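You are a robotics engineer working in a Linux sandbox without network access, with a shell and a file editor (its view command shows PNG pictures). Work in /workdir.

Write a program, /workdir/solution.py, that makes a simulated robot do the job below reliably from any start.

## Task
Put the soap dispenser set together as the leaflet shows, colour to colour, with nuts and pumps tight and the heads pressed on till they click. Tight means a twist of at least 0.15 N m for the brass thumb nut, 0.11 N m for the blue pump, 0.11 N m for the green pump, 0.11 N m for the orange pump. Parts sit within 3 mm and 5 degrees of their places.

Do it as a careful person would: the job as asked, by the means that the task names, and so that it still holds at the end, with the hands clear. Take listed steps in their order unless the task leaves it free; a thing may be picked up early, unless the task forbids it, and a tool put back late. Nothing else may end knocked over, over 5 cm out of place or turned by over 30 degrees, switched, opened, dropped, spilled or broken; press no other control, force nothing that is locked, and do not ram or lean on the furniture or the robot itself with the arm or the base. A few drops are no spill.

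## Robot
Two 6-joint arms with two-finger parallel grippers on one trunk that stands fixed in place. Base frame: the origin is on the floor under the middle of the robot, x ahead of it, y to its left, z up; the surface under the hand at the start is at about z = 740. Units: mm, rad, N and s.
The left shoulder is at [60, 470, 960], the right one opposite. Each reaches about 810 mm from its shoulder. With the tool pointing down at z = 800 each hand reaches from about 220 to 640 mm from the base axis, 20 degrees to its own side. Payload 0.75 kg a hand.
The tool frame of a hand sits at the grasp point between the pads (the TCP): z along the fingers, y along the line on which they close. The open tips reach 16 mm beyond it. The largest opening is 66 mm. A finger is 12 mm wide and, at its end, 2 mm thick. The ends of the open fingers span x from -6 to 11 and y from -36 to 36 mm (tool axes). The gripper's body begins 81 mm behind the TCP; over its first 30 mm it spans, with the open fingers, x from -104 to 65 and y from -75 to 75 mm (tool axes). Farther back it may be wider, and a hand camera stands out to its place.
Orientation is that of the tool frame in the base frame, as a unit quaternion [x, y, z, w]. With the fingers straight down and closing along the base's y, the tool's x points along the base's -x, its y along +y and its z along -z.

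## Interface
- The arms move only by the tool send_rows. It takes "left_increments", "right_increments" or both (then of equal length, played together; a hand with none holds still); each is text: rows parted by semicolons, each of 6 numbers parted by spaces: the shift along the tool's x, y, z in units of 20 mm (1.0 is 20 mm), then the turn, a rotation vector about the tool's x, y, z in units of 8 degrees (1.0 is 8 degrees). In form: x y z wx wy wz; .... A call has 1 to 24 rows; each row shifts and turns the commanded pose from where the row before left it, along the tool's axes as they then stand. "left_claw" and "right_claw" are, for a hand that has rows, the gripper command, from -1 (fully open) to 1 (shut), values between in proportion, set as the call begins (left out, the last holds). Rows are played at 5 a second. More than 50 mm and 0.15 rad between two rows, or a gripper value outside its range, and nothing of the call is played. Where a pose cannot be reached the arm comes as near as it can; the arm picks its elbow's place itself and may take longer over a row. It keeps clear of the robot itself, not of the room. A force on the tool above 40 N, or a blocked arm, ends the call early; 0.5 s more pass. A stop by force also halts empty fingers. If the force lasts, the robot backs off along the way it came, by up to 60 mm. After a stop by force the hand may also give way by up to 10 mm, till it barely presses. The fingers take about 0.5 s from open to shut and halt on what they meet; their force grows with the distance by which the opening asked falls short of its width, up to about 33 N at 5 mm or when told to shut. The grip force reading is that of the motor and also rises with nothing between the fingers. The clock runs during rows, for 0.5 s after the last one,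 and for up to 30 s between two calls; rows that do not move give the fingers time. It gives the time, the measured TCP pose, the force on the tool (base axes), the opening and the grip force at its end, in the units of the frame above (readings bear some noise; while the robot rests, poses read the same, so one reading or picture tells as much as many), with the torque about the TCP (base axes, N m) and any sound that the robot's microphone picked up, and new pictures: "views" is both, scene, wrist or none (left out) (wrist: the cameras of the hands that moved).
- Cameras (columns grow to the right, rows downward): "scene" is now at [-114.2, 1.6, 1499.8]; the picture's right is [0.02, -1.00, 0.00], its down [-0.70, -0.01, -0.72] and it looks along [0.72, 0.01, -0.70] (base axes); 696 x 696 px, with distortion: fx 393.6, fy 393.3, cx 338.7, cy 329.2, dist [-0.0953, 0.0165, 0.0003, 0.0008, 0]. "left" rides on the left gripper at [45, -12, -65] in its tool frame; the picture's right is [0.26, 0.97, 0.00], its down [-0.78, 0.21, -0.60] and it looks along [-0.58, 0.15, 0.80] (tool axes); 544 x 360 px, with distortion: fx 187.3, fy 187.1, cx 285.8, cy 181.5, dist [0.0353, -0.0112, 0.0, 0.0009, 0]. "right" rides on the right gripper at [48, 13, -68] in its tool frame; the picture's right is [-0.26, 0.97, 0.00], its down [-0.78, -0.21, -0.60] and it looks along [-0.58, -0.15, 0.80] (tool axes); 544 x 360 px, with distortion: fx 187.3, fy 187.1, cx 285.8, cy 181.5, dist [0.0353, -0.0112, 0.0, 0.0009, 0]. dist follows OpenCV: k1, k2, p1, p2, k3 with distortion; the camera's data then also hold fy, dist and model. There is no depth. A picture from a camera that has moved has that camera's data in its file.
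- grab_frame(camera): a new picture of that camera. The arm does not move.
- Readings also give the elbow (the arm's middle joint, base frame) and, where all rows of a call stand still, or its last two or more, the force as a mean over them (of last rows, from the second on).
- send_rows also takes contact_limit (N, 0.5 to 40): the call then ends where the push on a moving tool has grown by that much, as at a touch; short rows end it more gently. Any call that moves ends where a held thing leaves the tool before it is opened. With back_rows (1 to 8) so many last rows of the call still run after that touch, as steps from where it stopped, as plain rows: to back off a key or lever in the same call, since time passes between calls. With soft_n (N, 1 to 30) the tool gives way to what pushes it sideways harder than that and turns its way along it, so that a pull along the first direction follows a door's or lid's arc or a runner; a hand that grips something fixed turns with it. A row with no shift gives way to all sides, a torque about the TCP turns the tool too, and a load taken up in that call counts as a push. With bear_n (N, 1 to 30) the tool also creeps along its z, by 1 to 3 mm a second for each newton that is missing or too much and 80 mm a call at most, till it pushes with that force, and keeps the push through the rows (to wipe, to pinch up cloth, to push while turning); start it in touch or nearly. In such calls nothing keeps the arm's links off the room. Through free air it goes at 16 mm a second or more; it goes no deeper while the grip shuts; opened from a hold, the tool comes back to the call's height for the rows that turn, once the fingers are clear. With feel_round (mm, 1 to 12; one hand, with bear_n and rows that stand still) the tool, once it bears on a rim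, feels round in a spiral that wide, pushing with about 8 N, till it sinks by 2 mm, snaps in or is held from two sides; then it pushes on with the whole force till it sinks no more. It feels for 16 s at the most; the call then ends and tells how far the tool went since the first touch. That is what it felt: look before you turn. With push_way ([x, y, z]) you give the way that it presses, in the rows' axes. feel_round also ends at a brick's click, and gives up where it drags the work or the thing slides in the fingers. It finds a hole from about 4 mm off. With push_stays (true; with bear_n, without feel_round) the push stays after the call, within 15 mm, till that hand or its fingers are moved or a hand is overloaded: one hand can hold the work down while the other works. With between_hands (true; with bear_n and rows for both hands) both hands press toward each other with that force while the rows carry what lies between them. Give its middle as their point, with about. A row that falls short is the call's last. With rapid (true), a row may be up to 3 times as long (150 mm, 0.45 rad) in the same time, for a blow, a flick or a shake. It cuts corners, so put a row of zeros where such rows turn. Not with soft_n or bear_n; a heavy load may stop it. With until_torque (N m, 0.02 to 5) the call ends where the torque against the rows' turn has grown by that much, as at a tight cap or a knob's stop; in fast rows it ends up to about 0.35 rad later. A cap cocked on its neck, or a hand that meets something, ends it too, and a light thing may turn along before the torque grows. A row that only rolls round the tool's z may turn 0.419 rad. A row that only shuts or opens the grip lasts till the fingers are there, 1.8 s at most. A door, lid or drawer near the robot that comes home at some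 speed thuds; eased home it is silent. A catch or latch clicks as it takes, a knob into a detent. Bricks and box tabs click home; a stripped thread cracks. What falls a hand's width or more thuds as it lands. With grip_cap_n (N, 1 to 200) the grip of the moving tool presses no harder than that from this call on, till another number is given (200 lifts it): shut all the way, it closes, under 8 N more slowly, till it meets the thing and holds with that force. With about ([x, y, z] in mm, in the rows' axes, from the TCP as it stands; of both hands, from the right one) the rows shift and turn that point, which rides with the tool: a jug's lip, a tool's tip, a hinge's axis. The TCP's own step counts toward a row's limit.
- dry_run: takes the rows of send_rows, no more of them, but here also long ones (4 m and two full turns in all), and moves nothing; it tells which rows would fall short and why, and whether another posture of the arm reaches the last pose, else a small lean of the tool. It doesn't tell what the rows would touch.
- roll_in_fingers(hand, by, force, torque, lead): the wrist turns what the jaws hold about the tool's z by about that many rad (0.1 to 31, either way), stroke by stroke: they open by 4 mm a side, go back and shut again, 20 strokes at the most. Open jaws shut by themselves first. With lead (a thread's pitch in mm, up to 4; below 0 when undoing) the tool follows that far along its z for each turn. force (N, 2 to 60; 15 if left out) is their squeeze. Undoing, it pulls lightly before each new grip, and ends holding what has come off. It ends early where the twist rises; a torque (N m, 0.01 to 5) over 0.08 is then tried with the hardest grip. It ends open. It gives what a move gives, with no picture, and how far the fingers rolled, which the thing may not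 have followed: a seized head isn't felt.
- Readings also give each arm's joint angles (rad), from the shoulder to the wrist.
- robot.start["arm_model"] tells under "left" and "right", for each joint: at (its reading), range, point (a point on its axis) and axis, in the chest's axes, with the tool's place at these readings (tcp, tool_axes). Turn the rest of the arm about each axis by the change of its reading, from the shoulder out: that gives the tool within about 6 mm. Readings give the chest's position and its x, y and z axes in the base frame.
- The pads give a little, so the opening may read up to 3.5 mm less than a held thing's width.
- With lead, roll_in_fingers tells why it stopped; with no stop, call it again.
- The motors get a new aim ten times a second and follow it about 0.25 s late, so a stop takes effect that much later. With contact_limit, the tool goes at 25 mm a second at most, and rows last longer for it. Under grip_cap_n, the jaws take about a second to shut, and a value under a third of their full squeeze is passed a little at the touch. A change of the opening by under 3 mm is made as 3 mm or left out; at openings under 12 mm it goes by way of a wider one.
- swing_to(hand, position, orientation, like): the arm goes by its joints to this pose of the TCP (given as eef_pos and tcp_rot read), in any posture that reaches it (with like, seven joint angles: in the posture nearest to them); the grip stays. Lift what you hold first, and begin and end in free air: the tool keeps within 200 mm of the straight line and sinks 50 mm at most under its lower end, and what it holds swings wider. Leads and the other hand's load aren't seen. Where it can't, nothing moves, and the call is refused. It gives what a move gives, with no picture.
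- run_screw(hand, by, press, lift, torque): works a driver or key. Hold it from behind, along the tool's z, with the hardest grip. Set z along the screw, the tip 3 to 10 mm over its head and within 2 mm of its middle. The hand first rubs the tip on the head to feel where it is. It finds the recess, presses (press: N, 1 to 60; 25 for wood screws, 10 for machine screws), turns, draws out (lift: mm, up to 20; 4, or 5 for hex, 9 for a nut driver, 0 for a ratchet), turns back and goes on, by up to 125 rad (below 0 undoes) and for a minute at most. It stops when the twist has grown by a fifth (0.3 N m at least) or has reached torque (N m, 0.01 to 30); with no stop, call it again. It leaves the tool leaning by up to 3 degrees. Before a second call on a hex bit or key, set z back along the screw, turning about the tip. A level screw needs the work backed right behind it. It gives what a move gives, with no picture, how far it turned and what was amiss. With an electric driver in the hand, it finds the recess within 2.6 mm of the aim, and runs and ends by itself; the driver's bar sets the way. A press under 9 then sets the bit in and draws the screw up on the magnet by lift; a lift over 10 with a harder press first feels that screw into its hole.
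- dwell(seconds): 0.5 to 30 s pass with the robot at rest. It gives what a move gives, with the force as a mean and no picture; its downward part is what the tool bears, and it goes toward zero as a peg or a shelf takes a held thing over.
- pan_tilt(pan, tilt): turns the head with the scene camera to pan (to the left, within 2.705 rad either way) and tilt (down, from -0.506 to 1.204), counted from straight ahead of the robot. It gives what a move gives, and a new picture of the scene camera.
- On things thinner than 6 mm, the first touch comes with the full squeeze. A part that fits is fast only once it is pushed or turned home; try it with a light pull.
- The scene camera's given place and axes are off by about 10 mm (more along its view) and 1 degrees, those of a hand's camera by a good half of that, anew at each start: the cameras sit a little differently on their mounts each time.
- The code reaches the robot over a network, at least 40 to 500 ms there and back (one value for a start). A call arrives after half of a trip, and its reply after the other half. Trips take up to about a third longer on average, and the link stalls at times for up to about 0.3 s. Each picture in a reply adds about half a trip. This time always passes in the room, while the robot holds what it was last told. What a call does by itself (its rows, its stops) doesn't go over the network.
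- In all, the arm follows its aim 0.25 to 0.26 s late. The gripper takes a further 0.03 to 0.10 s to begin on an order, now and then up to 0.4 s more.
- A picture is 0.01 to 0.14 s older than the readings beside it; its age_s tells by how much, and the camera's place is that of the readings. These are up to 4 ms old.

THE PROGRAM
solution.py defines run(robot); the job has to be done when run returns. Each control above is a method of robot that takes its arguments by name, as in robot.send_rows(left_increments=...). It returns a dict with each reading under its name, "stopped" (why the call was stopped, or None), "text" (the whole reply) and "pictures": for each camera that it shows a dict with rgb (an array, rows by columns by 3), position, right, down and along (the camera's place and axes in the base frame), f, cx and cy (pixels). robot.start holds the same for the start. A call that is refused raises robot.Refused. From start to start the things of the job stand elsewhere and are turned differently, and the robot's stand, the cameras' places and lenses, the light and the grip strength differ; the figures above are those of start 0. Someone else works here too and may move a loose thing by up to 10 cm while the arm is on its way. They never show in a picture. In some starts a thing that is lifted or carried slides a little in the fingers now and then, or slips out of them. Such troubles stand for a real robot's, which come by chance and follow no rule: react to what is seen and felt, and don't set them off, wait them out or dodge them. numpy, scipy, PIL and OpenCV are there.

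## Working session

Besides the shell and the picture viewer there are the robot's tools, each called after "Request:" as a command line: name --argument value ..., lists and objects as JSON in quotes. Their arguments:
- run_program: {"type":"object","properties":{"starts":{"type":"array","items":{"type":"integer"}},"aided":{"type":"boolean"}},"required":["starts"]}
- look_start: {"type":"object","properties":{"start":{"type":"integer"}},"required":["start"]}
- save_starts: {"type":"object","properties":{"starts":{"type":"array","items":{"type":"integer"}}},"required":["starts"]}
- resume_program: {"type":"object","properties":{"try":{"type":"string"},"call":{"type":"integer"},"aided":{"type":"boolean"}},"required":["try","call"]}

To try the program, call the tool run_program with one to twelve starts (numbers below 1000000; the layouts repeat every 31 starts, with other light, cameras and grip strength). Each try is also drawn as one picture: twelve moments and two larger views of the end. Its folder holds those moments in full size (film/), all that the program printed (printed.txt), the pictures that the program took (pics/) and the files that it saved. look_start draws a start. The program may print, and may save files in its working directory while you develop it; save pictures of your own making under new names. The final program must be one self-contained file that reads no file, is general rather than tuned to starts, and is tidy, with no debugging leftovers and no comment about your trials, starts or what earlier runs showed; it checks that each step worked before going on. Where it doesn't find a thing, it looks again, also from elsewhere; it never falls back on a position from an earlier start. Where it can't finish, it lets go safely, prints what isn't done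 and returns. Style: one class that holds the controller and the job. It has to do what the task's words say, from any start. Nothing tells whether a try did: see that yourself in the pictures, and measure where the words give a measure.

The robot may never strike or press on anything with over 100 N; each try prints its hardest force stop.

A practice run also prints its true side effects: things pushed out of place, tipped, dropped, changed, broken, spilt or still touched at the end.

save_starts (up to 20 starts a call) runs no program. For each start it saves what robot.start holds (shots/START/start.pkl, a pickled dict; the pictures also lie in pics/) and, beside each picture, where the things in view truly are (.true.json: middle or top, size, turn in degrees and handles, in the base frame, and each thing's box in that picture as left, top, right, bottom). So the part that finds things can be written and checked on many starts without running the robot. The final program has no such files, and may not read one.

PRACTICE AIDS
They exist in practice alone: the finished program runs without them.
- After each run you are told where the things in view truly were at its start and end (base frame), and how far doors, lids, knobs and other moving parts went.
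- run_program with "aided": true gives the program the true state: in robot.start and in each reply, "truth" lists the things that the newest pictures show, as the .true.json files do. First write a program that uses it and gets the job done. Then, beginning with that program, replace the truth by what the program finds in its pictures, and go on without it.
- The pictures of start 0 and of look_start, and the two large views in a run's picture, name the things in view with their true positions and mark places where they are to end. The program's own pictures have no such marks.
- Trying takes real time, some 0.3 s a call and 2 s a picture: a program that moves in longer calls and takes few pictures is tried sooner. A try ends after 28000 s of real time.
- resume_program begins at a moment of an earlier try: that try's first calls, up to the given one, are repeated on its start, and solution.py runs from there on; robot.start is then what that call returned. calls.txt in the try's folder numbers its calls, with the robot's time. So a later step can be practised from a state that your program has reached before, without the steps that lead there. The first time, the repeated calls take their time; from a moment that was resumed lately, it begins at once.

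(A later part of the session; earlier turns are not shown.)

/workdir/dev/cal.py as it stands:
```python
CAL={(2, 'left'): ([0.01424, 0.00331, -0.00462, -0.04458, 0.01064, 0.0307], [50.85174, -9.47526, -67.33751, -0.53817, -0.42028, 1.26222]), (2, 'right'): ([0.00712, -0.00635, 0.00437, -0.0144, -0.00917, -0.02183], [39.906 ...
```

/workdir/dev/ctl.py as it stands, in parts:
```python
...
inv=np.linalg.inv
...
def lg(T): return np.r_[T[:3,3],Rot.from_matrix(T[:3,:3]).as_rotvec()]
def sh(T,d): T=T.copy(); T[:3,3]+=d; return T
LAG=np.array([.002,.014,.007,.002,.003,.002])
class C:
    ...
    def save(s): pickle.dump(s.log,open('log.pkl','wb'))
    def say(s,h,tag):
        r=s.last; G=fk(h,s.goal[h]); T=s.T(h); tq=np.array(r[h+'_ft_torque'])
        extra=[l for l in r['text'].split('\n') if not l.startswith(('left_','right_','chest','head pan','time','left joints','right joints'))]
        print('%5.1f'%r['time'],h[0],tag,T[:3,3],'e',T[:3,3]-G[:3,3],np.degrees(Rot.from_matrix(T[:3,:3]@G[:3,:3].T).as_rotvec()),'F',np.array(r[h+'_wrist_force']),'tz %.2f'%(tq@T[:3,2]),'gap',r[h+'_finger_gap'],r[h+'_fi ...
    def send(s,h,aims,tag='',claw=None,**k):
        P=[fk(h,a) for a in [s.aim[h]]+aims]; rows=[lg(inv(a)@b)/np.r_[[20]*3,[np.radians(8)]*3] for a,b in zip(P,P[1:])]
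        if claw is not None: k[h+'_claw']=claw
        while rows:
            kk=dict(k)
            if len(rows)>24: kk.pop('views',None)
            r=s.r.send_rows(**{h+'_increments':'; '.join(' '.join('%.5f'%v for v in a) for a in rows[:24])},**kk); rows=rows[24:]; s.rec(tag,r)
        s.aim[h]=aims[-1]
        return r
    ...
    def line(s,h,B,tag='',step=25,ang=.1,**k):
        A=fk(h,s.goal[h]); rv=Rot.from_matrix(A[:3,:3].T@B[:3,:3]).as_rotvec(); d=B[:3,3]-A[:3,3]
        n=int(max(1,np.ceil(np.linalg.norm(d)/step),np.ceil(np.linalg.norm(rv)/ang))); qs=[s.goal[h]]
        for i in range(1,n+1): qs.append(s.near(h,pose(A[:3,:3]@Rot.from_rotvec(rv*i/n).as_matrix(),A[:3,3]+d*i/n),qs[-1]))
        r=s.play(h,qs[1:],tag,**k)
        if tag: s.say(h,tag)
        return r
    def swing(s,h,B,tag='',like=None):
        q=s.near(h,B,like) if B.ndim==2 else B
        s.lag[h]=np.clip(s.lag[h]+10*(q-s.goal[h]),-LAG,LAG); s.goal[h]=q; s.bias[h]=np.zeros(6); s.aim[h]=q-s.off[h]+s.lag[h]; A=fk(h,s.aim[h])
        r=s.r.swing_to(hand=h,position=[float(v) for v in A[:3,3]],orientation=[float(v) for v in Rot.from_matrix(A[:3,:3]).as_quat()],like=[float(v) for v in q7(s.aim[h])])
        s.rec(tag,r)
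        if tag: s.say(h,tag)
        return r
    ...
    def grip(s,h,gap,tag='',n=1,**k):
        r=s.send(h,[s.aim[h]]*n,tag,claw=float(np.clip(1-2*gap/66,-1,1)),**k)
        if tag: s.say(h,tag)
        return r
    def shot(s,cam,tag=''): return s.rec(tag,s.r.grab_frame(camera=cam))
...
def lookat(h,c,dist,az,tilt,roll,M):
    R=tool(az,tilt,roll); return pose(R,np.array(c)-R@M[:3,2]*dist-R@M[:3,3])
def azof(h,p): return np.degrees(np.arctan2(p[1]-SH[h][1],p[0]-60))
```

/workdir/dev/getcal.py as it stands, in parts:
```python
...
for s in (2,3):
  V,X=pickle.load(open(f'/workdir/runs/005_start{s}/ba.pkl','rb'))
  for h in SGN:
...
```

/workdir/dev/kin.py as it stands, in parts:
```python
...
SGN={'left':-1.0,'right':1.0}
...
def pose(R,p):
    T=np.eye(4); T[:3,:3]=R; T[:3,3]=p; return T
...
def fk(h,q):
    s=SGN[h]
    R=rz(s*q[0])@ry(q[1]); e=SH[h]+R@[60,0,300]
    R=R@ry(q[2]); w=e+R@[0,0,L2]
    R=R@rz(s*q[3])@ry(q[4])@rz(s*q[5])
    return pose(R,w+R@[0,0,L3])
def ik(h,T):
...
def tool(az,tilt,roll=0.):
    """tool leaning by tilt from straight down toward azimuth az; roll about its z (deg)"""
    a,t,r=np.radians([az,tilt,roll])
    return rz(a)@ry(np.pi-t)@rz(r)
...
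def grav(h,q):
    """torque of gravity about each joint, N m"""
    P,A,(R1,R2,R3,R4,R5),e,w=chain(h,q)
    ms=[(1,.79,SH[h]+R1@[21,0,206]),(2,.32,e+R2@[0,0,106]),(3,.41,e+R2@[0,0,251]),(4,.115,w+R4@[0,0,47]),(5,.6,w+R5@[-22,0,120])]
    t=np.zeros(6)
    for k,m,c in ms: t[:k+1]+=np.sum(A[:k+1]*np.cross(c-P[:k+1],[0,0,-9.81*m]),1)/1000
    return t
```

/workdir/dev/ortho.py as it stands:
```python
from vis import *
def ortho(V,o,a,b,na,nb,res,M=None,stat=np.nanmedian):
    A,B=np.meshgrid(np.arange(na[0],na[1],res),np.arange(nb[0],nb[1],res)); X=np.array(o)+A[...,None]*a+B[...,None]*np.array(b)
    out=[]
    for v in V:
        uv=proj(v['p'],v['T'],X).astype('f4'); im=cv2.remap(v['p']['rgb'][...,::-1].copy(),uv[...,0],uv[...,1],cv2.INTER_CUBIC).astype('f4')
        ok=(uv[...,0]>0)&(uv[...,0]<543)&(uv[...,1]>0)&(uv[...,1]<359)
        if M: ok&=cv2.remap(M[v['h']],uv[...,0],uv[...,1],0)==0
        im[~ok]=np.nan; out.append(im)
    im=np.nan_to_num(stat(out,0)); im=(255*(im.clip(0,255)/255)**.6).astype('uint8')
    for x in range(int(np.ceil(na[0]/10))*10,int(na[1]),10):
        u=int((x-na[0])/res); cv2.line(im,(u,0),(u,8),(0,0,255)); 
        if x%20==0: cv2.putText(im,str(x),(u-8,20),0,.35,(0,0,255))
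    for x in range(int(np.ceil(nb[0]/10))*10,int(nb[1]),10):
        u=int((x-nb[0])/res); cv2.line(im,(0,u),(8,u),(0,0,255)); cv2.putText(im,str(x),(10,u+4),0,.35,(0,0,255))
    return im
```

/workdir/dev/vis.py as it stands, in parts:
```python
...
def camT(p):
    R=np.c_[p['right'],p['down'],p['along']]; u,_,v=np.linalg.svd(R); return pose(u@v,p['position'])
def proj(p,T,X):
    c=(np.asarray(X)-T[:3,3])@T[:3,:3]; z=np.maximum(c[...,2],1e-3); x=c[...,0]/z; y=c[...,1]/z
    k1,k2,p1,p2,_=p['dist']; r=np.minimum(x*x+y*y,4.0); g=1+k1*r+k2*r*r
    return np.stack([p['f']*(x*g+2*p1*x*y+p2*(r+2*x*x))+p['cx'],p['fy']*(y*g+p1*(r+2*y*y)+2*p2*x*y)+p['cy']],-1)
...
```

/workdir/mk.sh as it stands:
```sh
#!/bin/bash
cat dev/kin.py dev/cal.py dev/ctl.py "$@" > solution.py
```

```bash
cd /workdir
cat > dev/e5.py <<'E'
def run(robot):
    x=C(robot,3); L,R='left','right'
    try:
        global LAG
        keep=LAG; LAG=LAG*1e-6
        x.swing(R,lookat(R,[370,30,1030],230,90,54,0,x.mount[R]),'obs')
        x.grip(L,30)
        for roll in (-135,-90,-45,0,45,90,135,170):
            x.swing(L,pose(tool(-54,0,roll),[370,30,980]),'roll' if roll in(-135,0) else ''); x.shot(R,'gripper')
        x.swing(L,pose(tool(-10,0),[330,400,1050]),'p'); x.grip(L,66)
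        x.swing(R,pose(tool(10,0),[330,-400,1050]),'p')
        def look(h,c,tag,lst):
            for dist,az,tilt,roll in lst:
                T=lookat(h,c,dist,azof(h,c)+az,tilt,roll,x.mount[h])
                if not ik(h,T): print('skip',tag,dist,az,tilt,roll); continue
                x.swing(h,sh(T,[0,0,max(0,930-T[2,3])])); x.swing(h,T); x.shot(h,tag); x.swing(h,sh(T,[0,0,max(1,930-T[2,3])]))
            x.say(h,tag)
        look(R,[244,-137,754],'pump',[(130,0,0,0),(130,0,0,60),(130,0,0,-60),(125,0,30,170),(130,0,0,-150)])
        look(R,[358,-211,751],'head',[(115,0,0,0),(115,0,0,90),(115,0,0,-90),(115,0,30,170),(130,0,25,0)])
        look(R,[490,-335,794],'holder',[(230,0,0,0),(230,0,0,90),(230,0,0,-90),(230,0,30,170),(230,0,25,0),(230,40,25,0),(230,-40,25,0),(230,0,0,170)])
        x.swing(R,pose(tool(10,0),[330,-400,1050]),'p')
        look(L,[682,298,748],'nut',[(115,0,25,0),(110,0,45,170),(115,30,35,0),(115,0,25,90),(115,0,25,-90)])
        look(L,[291,230,810],'bottle',[(170,0,0,0),(170,0,0,90),(170,0,0,-90),(160,0,30,170),(170,0,0,170),(170,-30,35,0),(170,30,35,0)])
        look(L,[468,143,850],'post',[(115,0,0,0),(115,0,25,0),(115,0,40,0),(115,0,10,90),(115,0,10,-90)])
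        look(L,[468,85,770],'well',[(150,-20,0,0),(150,0,30,170)])
    finally: x.save()
E
./mk.sh dev/e5.py; cd dev; python3 - <<'E'
from vis import *
L=pickle.load(open('../runs/007_start3/log.pkl','rb'))
G=[d for d in L if d['tag']=='gap']; print([d['gap'] for d in G])
g=lambda im:(255*(im/255.)**0.6).astype('uint8')
a=[cv2.resize(g(list(G[i]['pictures'].values())[0]['rgb'][...,::-1]),None,fx=1.3,fy=1.3,interpolation=cv2.INTER_CUBIC) for i in (0,3,5,9)]
cv2.imwrite('../v/m.png',np.vstack([np.hstack(a[:2]),np.hstack(a[2:])]))
E
```

```text
[{'left': 66.0, 'right': 66.0}, {'left': 52.0, 'right': 66.0}, {'left': 38.0, 'right': 66.0}, {'left': 24.0, 'right': 66.0}, {'left': 12.0, 'right': 66.0}, {'left': 0.0, 'right': 66.0}, {'left': 65.7, 'right': 66.0}, {'left': 65.7, 'right': 52.0}, {'left': 65.7, 'right': 38.0}, {'left': 65.7, 'right': 24.0}, {'left': 65.7, 'right': 12.0}, {'left': 65.7, 'right': 0.0}]
```

View /workdir/v/m.png

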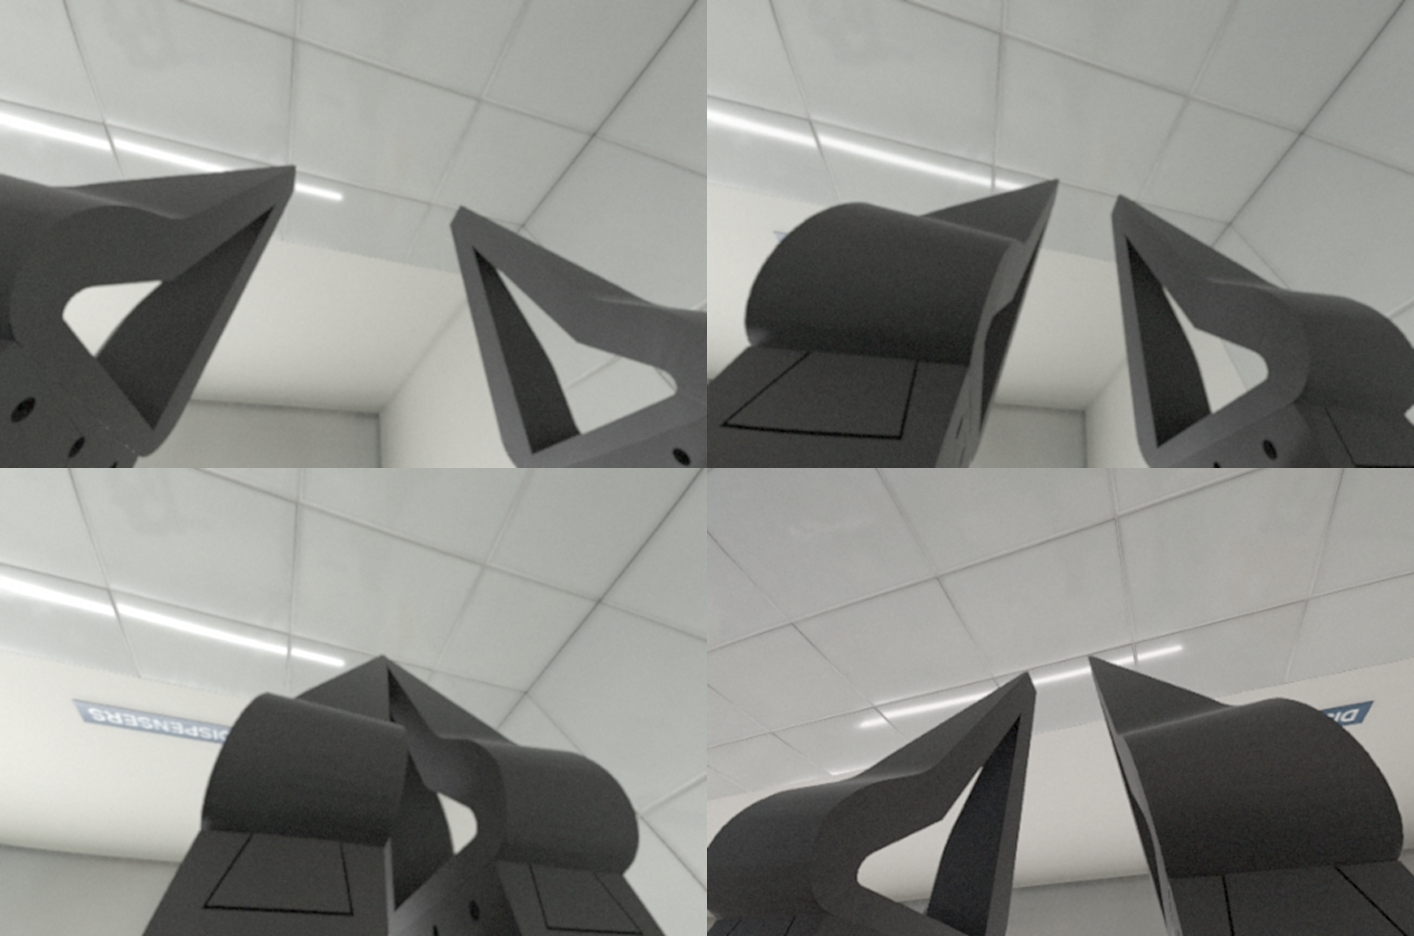

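Request:
run_program --starts '[3]' --aided true

```text
start 3: the program crashed; ended at 25 s after 23 calls; force stops 0; side effects: none; picture: runs/008_start3/film.png
truly, at the start (base frame, mm): neck bar middle [359.0, -2.0, 759.0], turned -85.0 degrees; blue dispenser bottle middle [385.0, 362.0, 800.0], turned 165.0 degrees; green dispenser bottle middle [291.0, 230.0, 800.0], turned -59.0 degrees; orange dispenser bottle middle [440.0, 453.0, 800.0], turned 100.0 degrees; brass thumb nut middle [561.0, 63.0, 748.0], turned -33.0 degrees; brass thumb nut middle [682.0, 298.0, 748.0], turned -1.0 degrees; blue pump middle [467.0, -445.0, 754.0], turned 159.0 degrees; blue pump head middle [312.0, -312.0, 751.0], turned 105.0 degrees; green pump middle [244.0, -137.0, 754.0], turned -105.0 degrees; green pump head middle [581.0, -299.0, 751.0], turned 99.0 degrees; orange pump middle [448.0, -371.0, 758.0], turned 114.0 degrees; orange pump head middle [358.0, -211.0, 751.0], turned 98.0 degrees; bar rest middle [359.0, -2.0, 748.0], turned -85.0 degrees; dispenser stand middle [468.0, 0.0, 803.0], turned -90.0 degrees; peg board middle [347.0, -324.0, 752.0], turned -88.0 degrees; pump holder middle [490.0, -335.0, 794.0], turned -86.0 degrees
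truly, at the end (base frame, mm): neck bar middle [359.0, -2.0, 759.0], turned -85.0 degrees; blue dispenser bottle middle [385.0, 362.0, 800.0], turned 165.0 degrees; green dispenser bottle middle [291.0, 230.0, 800.0], turned -59.0 degrees; orange dispenser bottle middle [440.0, 453.0, 800.0], turned 100.0 degrees; brass thumb nut middle [561.0, 63.0, 748.0], turned -33.0 degrees; brass thumb nut middle [682.0, 298.0, 748.0], turned -1.0 degrees; blue pump middle [467.0, -445.0, 754.0], turned 159.0 degrees; blue pump head middle [312.0, -312.0, 751.0], turned 105.0 degrees; green pump middle [244.0, -137.0, 754.0], turned -105.0 degrees; green pump head middle [581.0, -299.0, 751.0], turned 99.0 degrees; orange pump middle [448.0, -371.0, 758.0], turned 114.0 degrees; orange pump head middle [358.0, -211.0, 751.0], turned 98.0 degrees; peg board middle [347.0, -324.0, 752.0], turned -88.0 degrees; bar rest middle [359.0, -2.0, 748.0], turned -85.0 degrees; dispenser stand middle [468.0, 0.0, 803.0], turned -90.0 degrees; pump holder middle [490.0, -335.0, 794.0], turned -86.0 degrees
  2.7 r obs [ 355.3 -114.1 1018.7] e [  0.7   1.  -11.9] [-1.4  1.2  0.3] F [8.8 5.  0. ] tz -0.04 gap 66.0 0.1 
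  5.7 l roll [369.4  31.8 971.2] e [-0.6  1.8 -8.8] [ 0.9  0.8 -0.1] F [-9.5 14.8 -4.2] tz -0.02 gap 30.0 0.0 
 10.1 l roll [370.1  31.2 970.6] e [ 0.1  1.2 -9.4] [1.  0.6 0.2] F [-6.1  8.2 -2.5] tz 0.01 gap 30.0 0.0 
 19.1 l p [ 331.3  399.1 1044.9] e [ 1.3 -0.9 -5.1] [ 0.3  1.3 -0.3] F [ 8.5 -2.4  3.1] tz 0.01 gap 30.0 0.0 
 23.3 r p [ 328.5 -399.4 1041.1] e [-1.5  0.6 -8.9] [-0.4  1.5  0.3] F [ 0.1  0.7 -4.9] tz -0.03 gap 66.0 0.0 
Traceback (most recent call last):
  File "solution.py", line 151, in run
    look(R,[244,-137,754],'pump',[(130,0,0,0),(130,0,0,60),(130,0,0,-60),(125,0,30,170),(130,0,0,-150)])
    ~~~~^^^^^^^^^^^^^^^^^^^^^^^^^^^^^^^^^^^^^^^^^^^^^^^^^^^^^^^^^^^^^^^^^^^^^^^^^^^^^^^^^^^^^^^^^^^^^^^^
  File "solution.py", line 149, in look
    x.swing(h,sh(T,[0,0,max(0,930-T[2,3])])); x.swing(h,T); x.shot(h,tag); x.swing(h,sh(T,[0,0,max(1,930-T[2,3])]))
                                              ~~~~~~~^^^^^
  File "solution.py", line 110, in swing
    r=s.r.swing_to(hand=h,position=[float(v) for v in A[:3,3]],orientation=[float(v) for v in Rot.from_matrix(A[:3,:3]).as_quat()],like=[float(v) for v in q7(s.aim[h])])
Refused: it found no way there; nothing moved
```

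```bash
cd /workdir; cat > dev/e6.py <<'E'
def run(robot):
    x=C(robot,3); L,R='left','right'
    try:
        global LAG
        LAG=LAG*1e-6
        def dry(h,T):
            A=fk(h,x.aim[h]); a=lg(inv(A)@T)/np.r_[[20]*3,[np.radians(8)]*3]
            return robot.dry_run(**{h+'_increments':' '.join('%.5f'%v for v in a)})
        x.swing(L,pose(tool(-10,0),[330,400,1050]))
        for (y,az) in ((-137,0),(-137,90),(-137,180),(-330,0),(-470,0)):
            x.swing(R,pose(tool(az,0),[330,y,930]))
            for X in (300,260,230,200,170):
                r=dry(R,pose(tool(az,0),[X,y,760])); print(y,az,X,r['text'].replace('\n',' | ')[:230])
        x.swing(R,pose(tool(10,0),[330,-400,1050]))
        def look(h,c,tag,lst):
            for dist,az,tilt,roll in lst:
                T=lookat(h,c,dist,azof(h,c)+az,tilt,roll,x.mount[h])
                U=sh(T,[0,0,max(1,930-T[2,3])])
                if not ik(h,T) or not ik(h,U): print('skip',tag,dist,az,tilt,roll); continue
                try: x.swing(h,U); x.log[-1]['sw']=h; x.swing(h,T); x.log[-1]['sw']=h; x.shot(h,tag); x.swing(h,U); x.log[-1]['sw']=h
                except robot.Refused as e: print('refused',tag,dist,az,tilt,roll,e)
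        look(R,[244,-137,754],'pump',[(130,0,0,0),(130,0,0,60),(130,0,0,-60),(125,0,30,170),(130,0,0,-150),(130,-60,0,0)])
        look(R,[358,-211,751],'head',[(115,0,0,0),(115,0,0,90),(115,0,0,-90),(115,0,30,170),(130,0,25,0)])
        look(R,[490,-335,794],'holder',[(230,0,0,0),(230,0,0,90),(230,0,0,-90),(230,0,30,170),(230,0,25,0),(230,40,25,0),(230,-40,25,0),(230,0,0,170)])
        x.swing(R,pose(tool(10,0),[330,-400,1050]))
        look(L,[682,298,748],'nut',[(115,0,25,0),(110,0,45,170),(115,30,35,0),(115,0,25,90),(115,0,25,-90)])
        look(L,[291,230,810],'bottle',[(170,0,0,0),(170,0,0,90),(170,0,0,-90),(160,0,30,170),(170,0,0,170),(170,-30,35,0),(170,30,35,0)])
        look(L,[468,143,850],'post',[(115,0,0,0),(115,0,25,0),(115,0,40,0),(115,0,10,90),(115,0,10,-90)])
        look(L,[468,85,770],'well',[(150,-20,0,0),(150,0,30,170)])
    finally: x.save()
E
./mk.sh dev/e6.py
```

```text
(no output)
```

Request:
run_program --starts '[3]' --aided true

```text
start 3: the program ran to its end; ended at 198 s after 175 calls; force stops 1, the hardest at 40 N; side effects: none; picture: runs/009_start3/film.png
truly, at the start (base frame, mm): neck bar middle [359.0, -2.0, 759.0], turned -85.0 degrees; blue dispenser bottle middle [385.0, 362.0, 800.0], turned 165.0 degrees; green dispenser bottle middle [291.0, 230.0, 800.0], turned -59.0 degrees; orange dispenser bottle middle [440.0, 453.0, 800.0], turned 100.0 degrees; brass thumb nut middle [561.0, 63.0, 748.0], turned -33.0 degrees; brass thumb nut middle [682.0, 298.0, 748.0], turned -1.0 degrees; blue pump middle [467.0, -445.0, 754.0], turned 159.0 degrees; blue pump head middle [312.0, -312.0, 751.0], turned 105.0 degrees; green pump middle [244.0, -137.0, 754.0], turned -105.0 degrees; green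 pump head middle [581.0, -299.0, 751.0], turned 99.0 degrees; orange pump middle [448.0, -371.0, 758.0], turned 114.0 degrees; orange pump head middle [358.0, -211.0, 751.0], turned 98.0 degrees; bar rest middle [359.0, -2.0, 748.0], turned -85.0 degrees; dispenser stand middle [468.0, 0.0, 803.0], turned -90.0 degrees; peg board middle [347.0, -324.0, 752.0], turned -88.0 degrees; pump holder middle [490.0, -335.0, 794.0], turned -86.0 degrees
truly, at the end (base frame, mm): neck bar middle [359.0, -2.0, 759.0], turned -85.0 degrees; blue dispenser bottle middle [385.0, 362.0, 800.0], turned 165.0 degrees; green dispenser bottle middle [291.0, 230.0, 800.0], turned -59.0 degrees; orange dispenser bottle middle [440.0, 453.0, 800.0], turned 100.0 degrees; brass thumb nut middle [561.0, 63.0, 748.0], turned -33.0 degrees; brass thumb nut middle [682.0, 298.0, 748.0], turned -1.0 degrees; blue pump middle [467.0, -445.0, 754.0], turned 159.0 degrees; blue pump head middle [312.0, -312.0, 751.0], turned 105.0 degrees; green pump middle [244.0, -137.0, 754.0], turned -105.0 degrees; green pump head middle [581.0, -299.0, 751.0], turned 99.0 degrees; orange pump middle [448.0, -371.0, 758.0], turned 114.0 degrees; orange pump head middle [358.0, -211.0, 751.0], turned 98.0 degrees; dispenser stand middle [467.0, 1.0, 803.0], turned -90.0 degrees; bar rest middle [359.0, -2.0, 748.0], turned -85.0 degrees; leaflet middle [762.0, 11.0, 873.0], turned -86.0 degrees; peg board middle [349.0, -325.0, 752.0], turned -87.0 degrees
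nd would fall short: row 1 (row 1: the arm would meet the robot's body; short by 56.0 mm and 0.0 rad; no clear posture reaches the last pose from here)
-137 90 170 right hand would fall short: row 1 (row 1: the arm would meet the robot's body; short by 83.0 mm and 0.0 rad; no clear posture reaches the last pose from here)
-137 180 300 every row is in reach
-137 180 260 every row is in reach
-137 180 230 every row is in reach
-137 180 200 right hand would fall short: row 1 (row 1: the arm would meet the robot's body; short by 10.0 mm and 0.0 rad; no clear posture reaches the last pose from here; it does with the tool turned by [-0.192, 0.192, 0.0] rad about the bas
-137 180 170 right hand would fall short: row 1 (row 1: the arm would meet the robot's body; short by 48.0 mm and 0.0 rad; no clear posture reaches the last pose from here)
-330 0 300 every row is in reach
-330 0 260 every row is in reach
-330 0 230 right hand would fall short: row 1 (row 1: the arm would meet the robot's body; short by 6.0 mm and 0.0 rad; no clear posture reaches the last pose from here; it does with the tool turned by [-0.192, 0.192, 0.0] rad about the base
-330 0 200 right hand would fall short: row 1 (row 1: the arm would meet the robot's body; short by 11.0 mm and 0.0 rad; no clear posture reaches the last pose from here; it does with the tool turned by [0.0, 0.262, 0.0] rad about the base a
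-330 0 170 right hand would fall short: row 1 (row 1: the arm would meet the robot's body; short by 48.0 mm and 0.0 rad; no clear posture reaches the last pose from here)
-470 0 300 every row is in reach
-470 0 260 every row is in reach
-470 0 230 right hand would fall short: row 1 (row 1: the arm would meet the robot's body; short by 6.0 mm and 0.0 rad; no clear posture reaches the last pose from here; it does with the tool turned by [-0.192, 0.192, 0.0] rad about the base
-470 0 200 right hand would fall short: row 1 (row 1: the arm would meet the robot's body; short by 48.0 mm and 0.0 rad; no clear posture reaches the last pose from here; it does with the tool turned by [0.0, 0.524, 0.0] rad about the base a
-470 0 170 right hand would fall short: row 1 (row 1: the arm would meet the robot's body; short by 73.0 mm and 0.0 rad; no clear posture reaches the last pose from here)
refused pump 130 0 0 0 it found no way there; nothing moved
refused pump 125 0 30 170 it found no way there; nothing moved
skip bottle 160 0 30 170
refused bottle 170 30 35 0 it found no way there; nothing moved
```

```bash
cd /workdir/dev; head -c 3600 ../runs/009_start3/printed.txt; python3 - <<'E'
from vis import *
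np.set_printoptions(suppress=True,linewidth=170,precision=1)
L=[d for d in pickle.load(open('../runs/009_start3/log.pkl','rb'))]
for h in SGN:
    rows=[(d['Q'][h]-d['goal'][h],grav(h,d['goal'][h]),np.clip((d['goal'][h]-p['goal'][h])/.02,-1,1)) for p,d in zip(L,L[1:]) if d.get('sw')==h]
    E,G,D=map(np.array,zip(*rows)); print(h,len(E))
    for j in range(6):
        A=np.c_[G[:,j],D[:,j]]; c=np.linalg.lstsq(A,E[:,j],rcond=None)[0]
        print('  j',j,'mrad: grav,dir',c*1000,'res',np.std(E[:,j]-A@c).round(4)*1000, 'mean',(E[:,j].mean()*1000).round(1))
E
```

```text
-137 0 300 every row is in reach
-137 0 260 every row is in reach
-137 0 230 right hand would fall short: row 1 (row 1: the arm would meet the robot's body; short by 8.0 mm and 0.0 rad; no clear posture reaches the last pose from here; it does with the tool turned by [-0.192, 0.192, 0.0] rad about the base
-137 0 200 right hand would fall short: row 1 (row 1: the arm would meet the robot's body; short by 11.0 mm and 0.0 rad; no clear posture reaches the last pose from here; it does with the tool turned by [0.0, 0.262, 0.0] rad about the base a
-137 0 170 right hand would fall short: row 1 (row 1: the arm would meet the robot's body; short by 48.0 mm and 0.0 rad; no clear posture reaches the last pose from here)
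-137 90 300 every row is in reach
-137 90 260 every row is in reach
-137 90 230 right hand would fall short: row 1 (row 1: the arm would meet the robot's body; short by 17.0 mm and 0.0 rad; no clear posture reaches the last pose from here; it does with the tool turned by [-0.192, 0.192, 0.0] rad about the bas
-137 90 200 right hand would fall short: row 1 (row 1: the arm would meet the robot's body; short by 56.0 mm and 0.0 rad; no clear posture reaches the last pose from here)
-137 90 170 right hand would fall short: row 1 (row 1: the arm would meet the robot's body; short by 83.0 mm and 0.0 rad; no clear posture reaches the last pose from here)
-137 180 300 every row is in reach
-137 180 260 every row is in reach
-137 180 230 every row is in reach
-137 180 200 right hand would fall short: row 1 (row 1: the arm would meet the robot's body; short by 10.0 mm and 0.0 rad; no clear posture reaches the last pose from here; it does with the tool turned by [-0.192, 0.192, 0.0] rad about the bas
-137 180 170 right hand would fall short: row 1 (row 1: the arm would meet the robot's body; short by 48.0 mm and 0.0 rad; no clear posture reaches the last pose from here)
-330 0 300 every row is in reach
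-330 0 260 every row is in reach
-330 0 230 right hand would fall short: row 1 (row 1: the arm would meet the robot's body; short by 6.0 mm and 0.0 rad; no clear posture reaches the last pose from here; it does with the tool turned by [-0.192, 0.192, 0.0] rad about the base
-330 0 200 right hand would fall short: row 1 (row 1: the arm would meet the robot's body; short by 11.0 mm and 0.0 rad; no clear posture reaches the last pose from here; it does with the tool turned by [0.0, 0.262, 0.0] rad about the base a
-330 0 170 right hand would fall short: row 1 (row 1: the arm would meet the robot's body; short by 48.0 mm and 0.0 rad; no clear posture reaches the last pose from here)
-470 0 300 every row is in reach
-470 0 260 every row is in reach
-470 0 230 right hand would fall short: row 1 (row 1: the arm would meet the robot's body; short by 6.0 mm and 0.0 rad; no clear posture reaches the last pose from here; it does with the tool turned by [-0.192, 0.192, 0.0] rad about the base
-470 0 200 right hand would fall short: row 1 (row 1: the arm would meet the robot's body; short by 48.0 mm and 0.0 rad; no clear posture reaches the last pose from here; it does with the tool turned by [0.0, 0.524, 0.0] rad about the base a
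-470 0 170 right hand would fall short: row 1 (row 1: the arm would meet the robot's body; short by 73.0 mm and 0.0 rad; no clear posture reaches the last pose from here)
refused pump 130 0 0 0 it found no way there; nothing moved
refused pump 125 0 30 170 it found no way there; nothing moved
skip bottle 160 0 30 170
refused bottle 170 30 35 0 it found no way there; nothing moved
left 52
  j 0 mrad: grav,dir [ 0.  -2.2] res 1.9 mean -0.4
  j 1 mrad: grav,dir [  2.7 -14.5] res 10.1 mean 15.9
  j 2 mrad: grav,dir [ 1.2 -9.9] res 9.799999999999999 mean 5.3
  j 3 mrad: grav,dir [10.9 -0.9] res 5.4 mean -0.6
  j 4 mrad: grav,dir [13.6 -7.4] res 16.5 mean 4.1
  j 5 mrad: grav,dir [-53.1  -1.7] res 6.6 mean -0.7
right 53
  j 0 mrad: grav,dir [ 0.  -2.1] res 1.9 mean -0.0
  j 1 mrad: grav,dir [  2.9 -11.4] res 5.2 mean 14.4
  j 2 mrad: grav,dir [ 1.7 -9.1] res 3.0 mean 5.3
  j 3 mrad: grav,dir [ 7.8 -6.8] res 4.8 mean -1.5
  j 4 mrad: grav,dir [ 6.6 -5.4] res 3.4 mean 0.4
  j 5 mrad: grav,dir [210.6  -6.1] res 4.5 mean -0.2
```

```bash
cd /workdir
cd dev; cat > show.py <<'E'
from vis import *
def load(run): return pickle.load(open('/workdir/runs/'+run+'/log.pkl','rb'))
def pics(L,tag): return [dict(p=p,T=p.get('T',camT(p)),h=c,d=d) for d in L if d['tag']==tag for c,p in d['pictures'].items()]
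def recti(v,c,half,res,up=(0,0,1),gam=.7):
    """virtual view centred on c, plane through c facing the camera"""
    z=np.array(c)-v['T'][:3,3]; z/=np.linalg.norm(z); x=np.cross(z,up); x/=np.linalg.norm(x); y=np.cross(z,x)
    hx,hy=(half,half) if np.isscalar(half) else half
    A,B=np.meshgrid(np.arange(-hx,hx,res),np.arange(-hy,hy,res)); uv=proj(v['p'],v['T'],c+A[...,None]*x+B[...,None]*y).astype('f4')
    im=cv2.remap(v['p']['rgb'][...,::-1].copy(),uv[...,0],uv[...,1],cv2.INTER_CUBIC); im=(255*(im/255.)**gam).astype('uint8')
    for k in range(-int(hx//10),int(hx//10)+1): cv2.line(im,(int((k*10+hx)/res),0),(int((k*10+hx)/res),6+6*(k==0)),(0,0,255))
    for k in range(-int(hy//10),int(hy//10)+1): cv2.line(im,(0,int((k*10+hy)/res)),(6+6*(k==0),int((k*10+hy)/res)),(0,0,255))
    cv2.putText(im,'el%d'%np.degrees(np.arcsin(-z[2])),(14,24),0,.4,(0,0,255)); return im
def grid(ims,n,out='/workdir/v/m.png'):
    ims=list(ims); h=max(i.shape[0] for i in ims); w=max(i.shape[1] for i in ims)
    ims=[np.pad(i,((0,h-i.shape[0]),(0,w-i.shape[1]),(0,0))) for i in ims]; ims+=[ims[0]*0]*(-len(ims)%n)
    cv2.imwrite(out,np.vstack([np.hstack(ims[i:i+n]) for i in range(0,len(ims),n)]))
E
python3 - <<'E'
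from show import *
L=load('009_start3')
print([ (i,d['stopped'],L[i-1]['tag'],L[i+1]['tag'],L[i+2]['tag']) for i,d in enumerate(L) if d.get('stopped')])
a=[recti(v,[358,-211,751],36,.24) for v in pics(L,'head')]+[recti(v,[682,298,748],18,.12) for v in pics(L,'nut')]+[recti(v,[468,143,850],24,.16) for v in pics(L,'post')]+[recti(v,[291,230,805],72,.48) for v in pics(L,'bottle')]
grid(a,5)
E
```

```text
[(141, 'stopped (left hand): the force on the tool passed its limit at 40 N (the readings are from after the stop); the commanded pose is now the measured one', '', 'well', '')]
```

View /workdir/v/m.png

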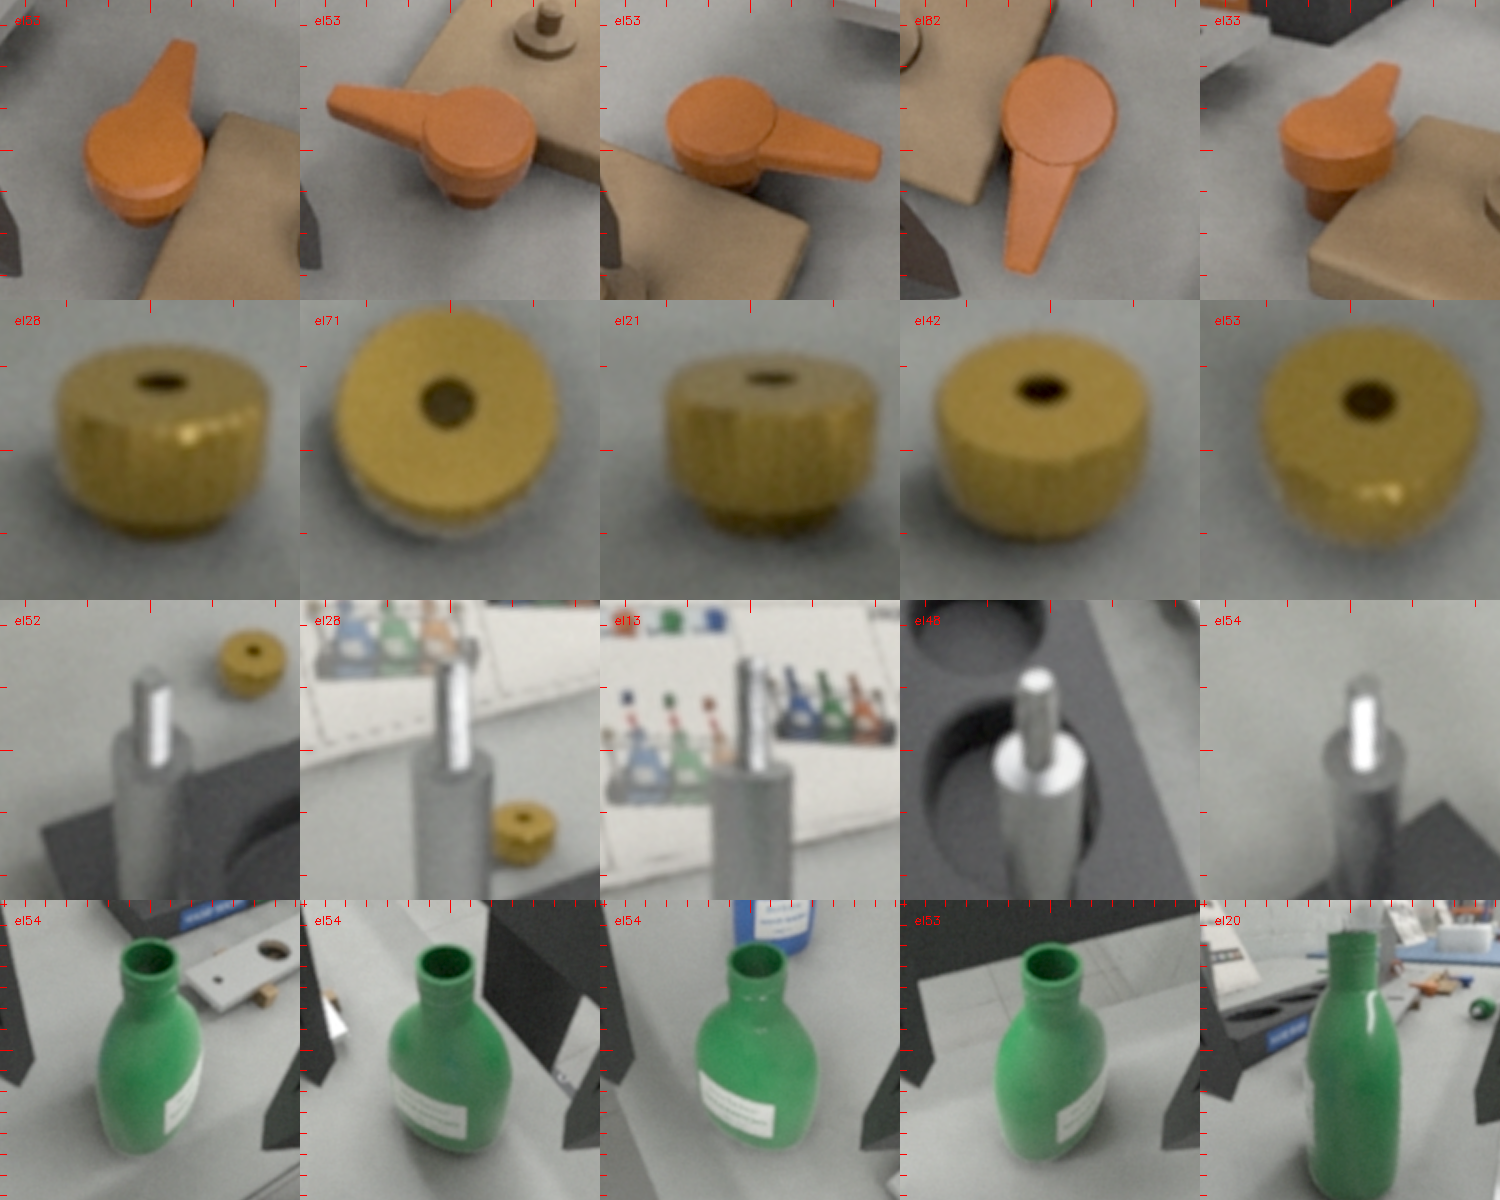

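```bash
cd /workdir
cd dev; python3 - <<'E'
from show import *
L=load('009_start3')
ax=np.array([np.cos(np.radians(-105)),np.sin(np.radians(-105)),0])
P=pics(L,'pump')
a=[recti(v,[244,-137,754],(80,24),.2,up=np.cross(np.array([244,-137,754])-v['T'][:3,3],ax)) for v in P[:4]]
a+=[recti(v,[490,-335,794],(160,100),.8) for v in pics(L,'holder')[1:8:2]]
h=max(i.shape[0] for i in a)
cv2.imwrite('../v/m.png',np.vstack([np.hstack(a[:2]),np.hstack(a[2:4]),np.hstack(a[4:])]))
L=load('008_start3'); G=pics(L,'gripper')
grid([recti(v,app(fk('left',v['d']['Q']['left']),[0,0,-70]),(125,105),.6,gam=.5) for v in G],4,'../v/m1.png')
E
```

```text
(no output)
```

View /workdir/v/m.png

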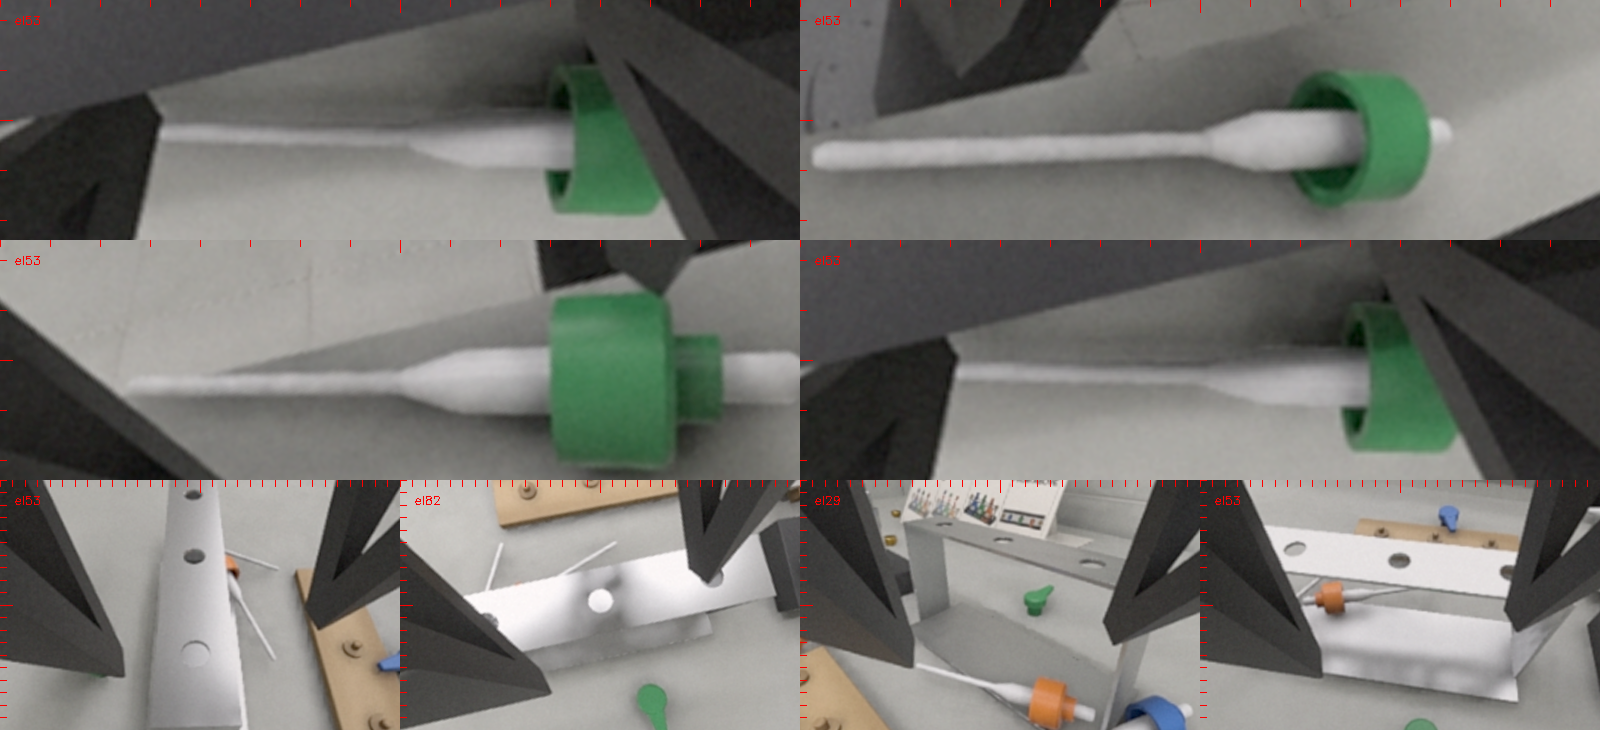

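View /workdir/v/m1.png

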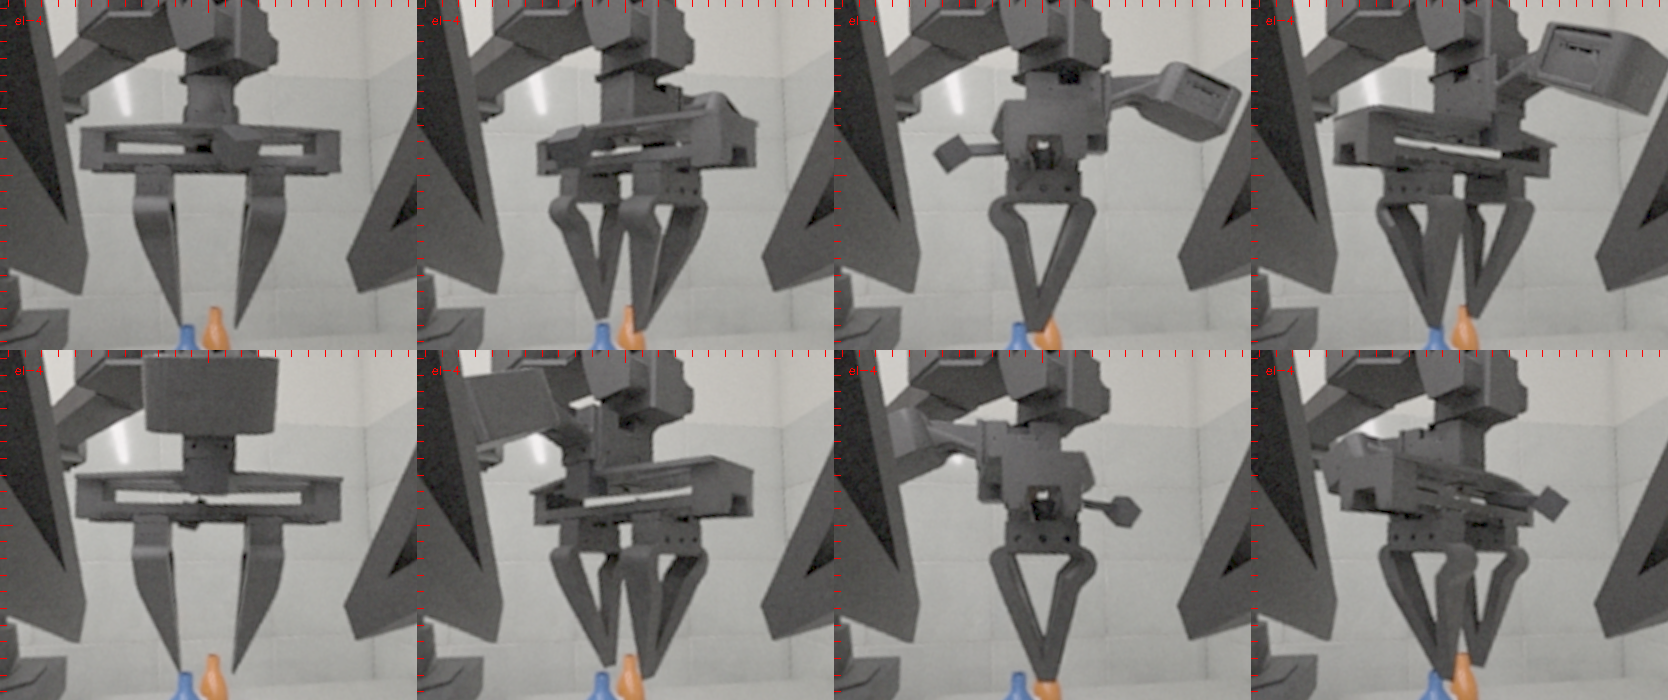

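```bash
cd /workdir/dev; python3 - <<'E' 2>/dev/null
from show import *
from ortho import ortho
ims=[]
G=pics(load('008_start3'),'gripper')
for k,a,na in ((2,[1,0,0],(-125,75)),(0,[0,1,0],(-90,90))):
    v=dict(G[k]); v['T']=inv(fk('left',v['d']['Q']['left']))@v['T']
    ims.append(ortho([v],[0,0,0],np.array(a,float),[0,0,1],na,(-150,25),.33))
for run,i,s in (('007_start3',0,1),('007_start2',6,-1)):
    v=pics(load(run),'gap')[i]; h=v['h']; v['T']=v['d']['mount'][h]
    ims.append(ortho([v],[0,s*v['d']['gap'][h]/2,0],np.array([1.,0,0]),[0,0,1],(-35,40),(-62,24),.15))
cv2.imwrite('../v/m.png',np.hstack([np.pad(i,((0,580-i.shape[0]),(0,0),(0,0))) for i in ims]))
E
```

```text
(no output)
```

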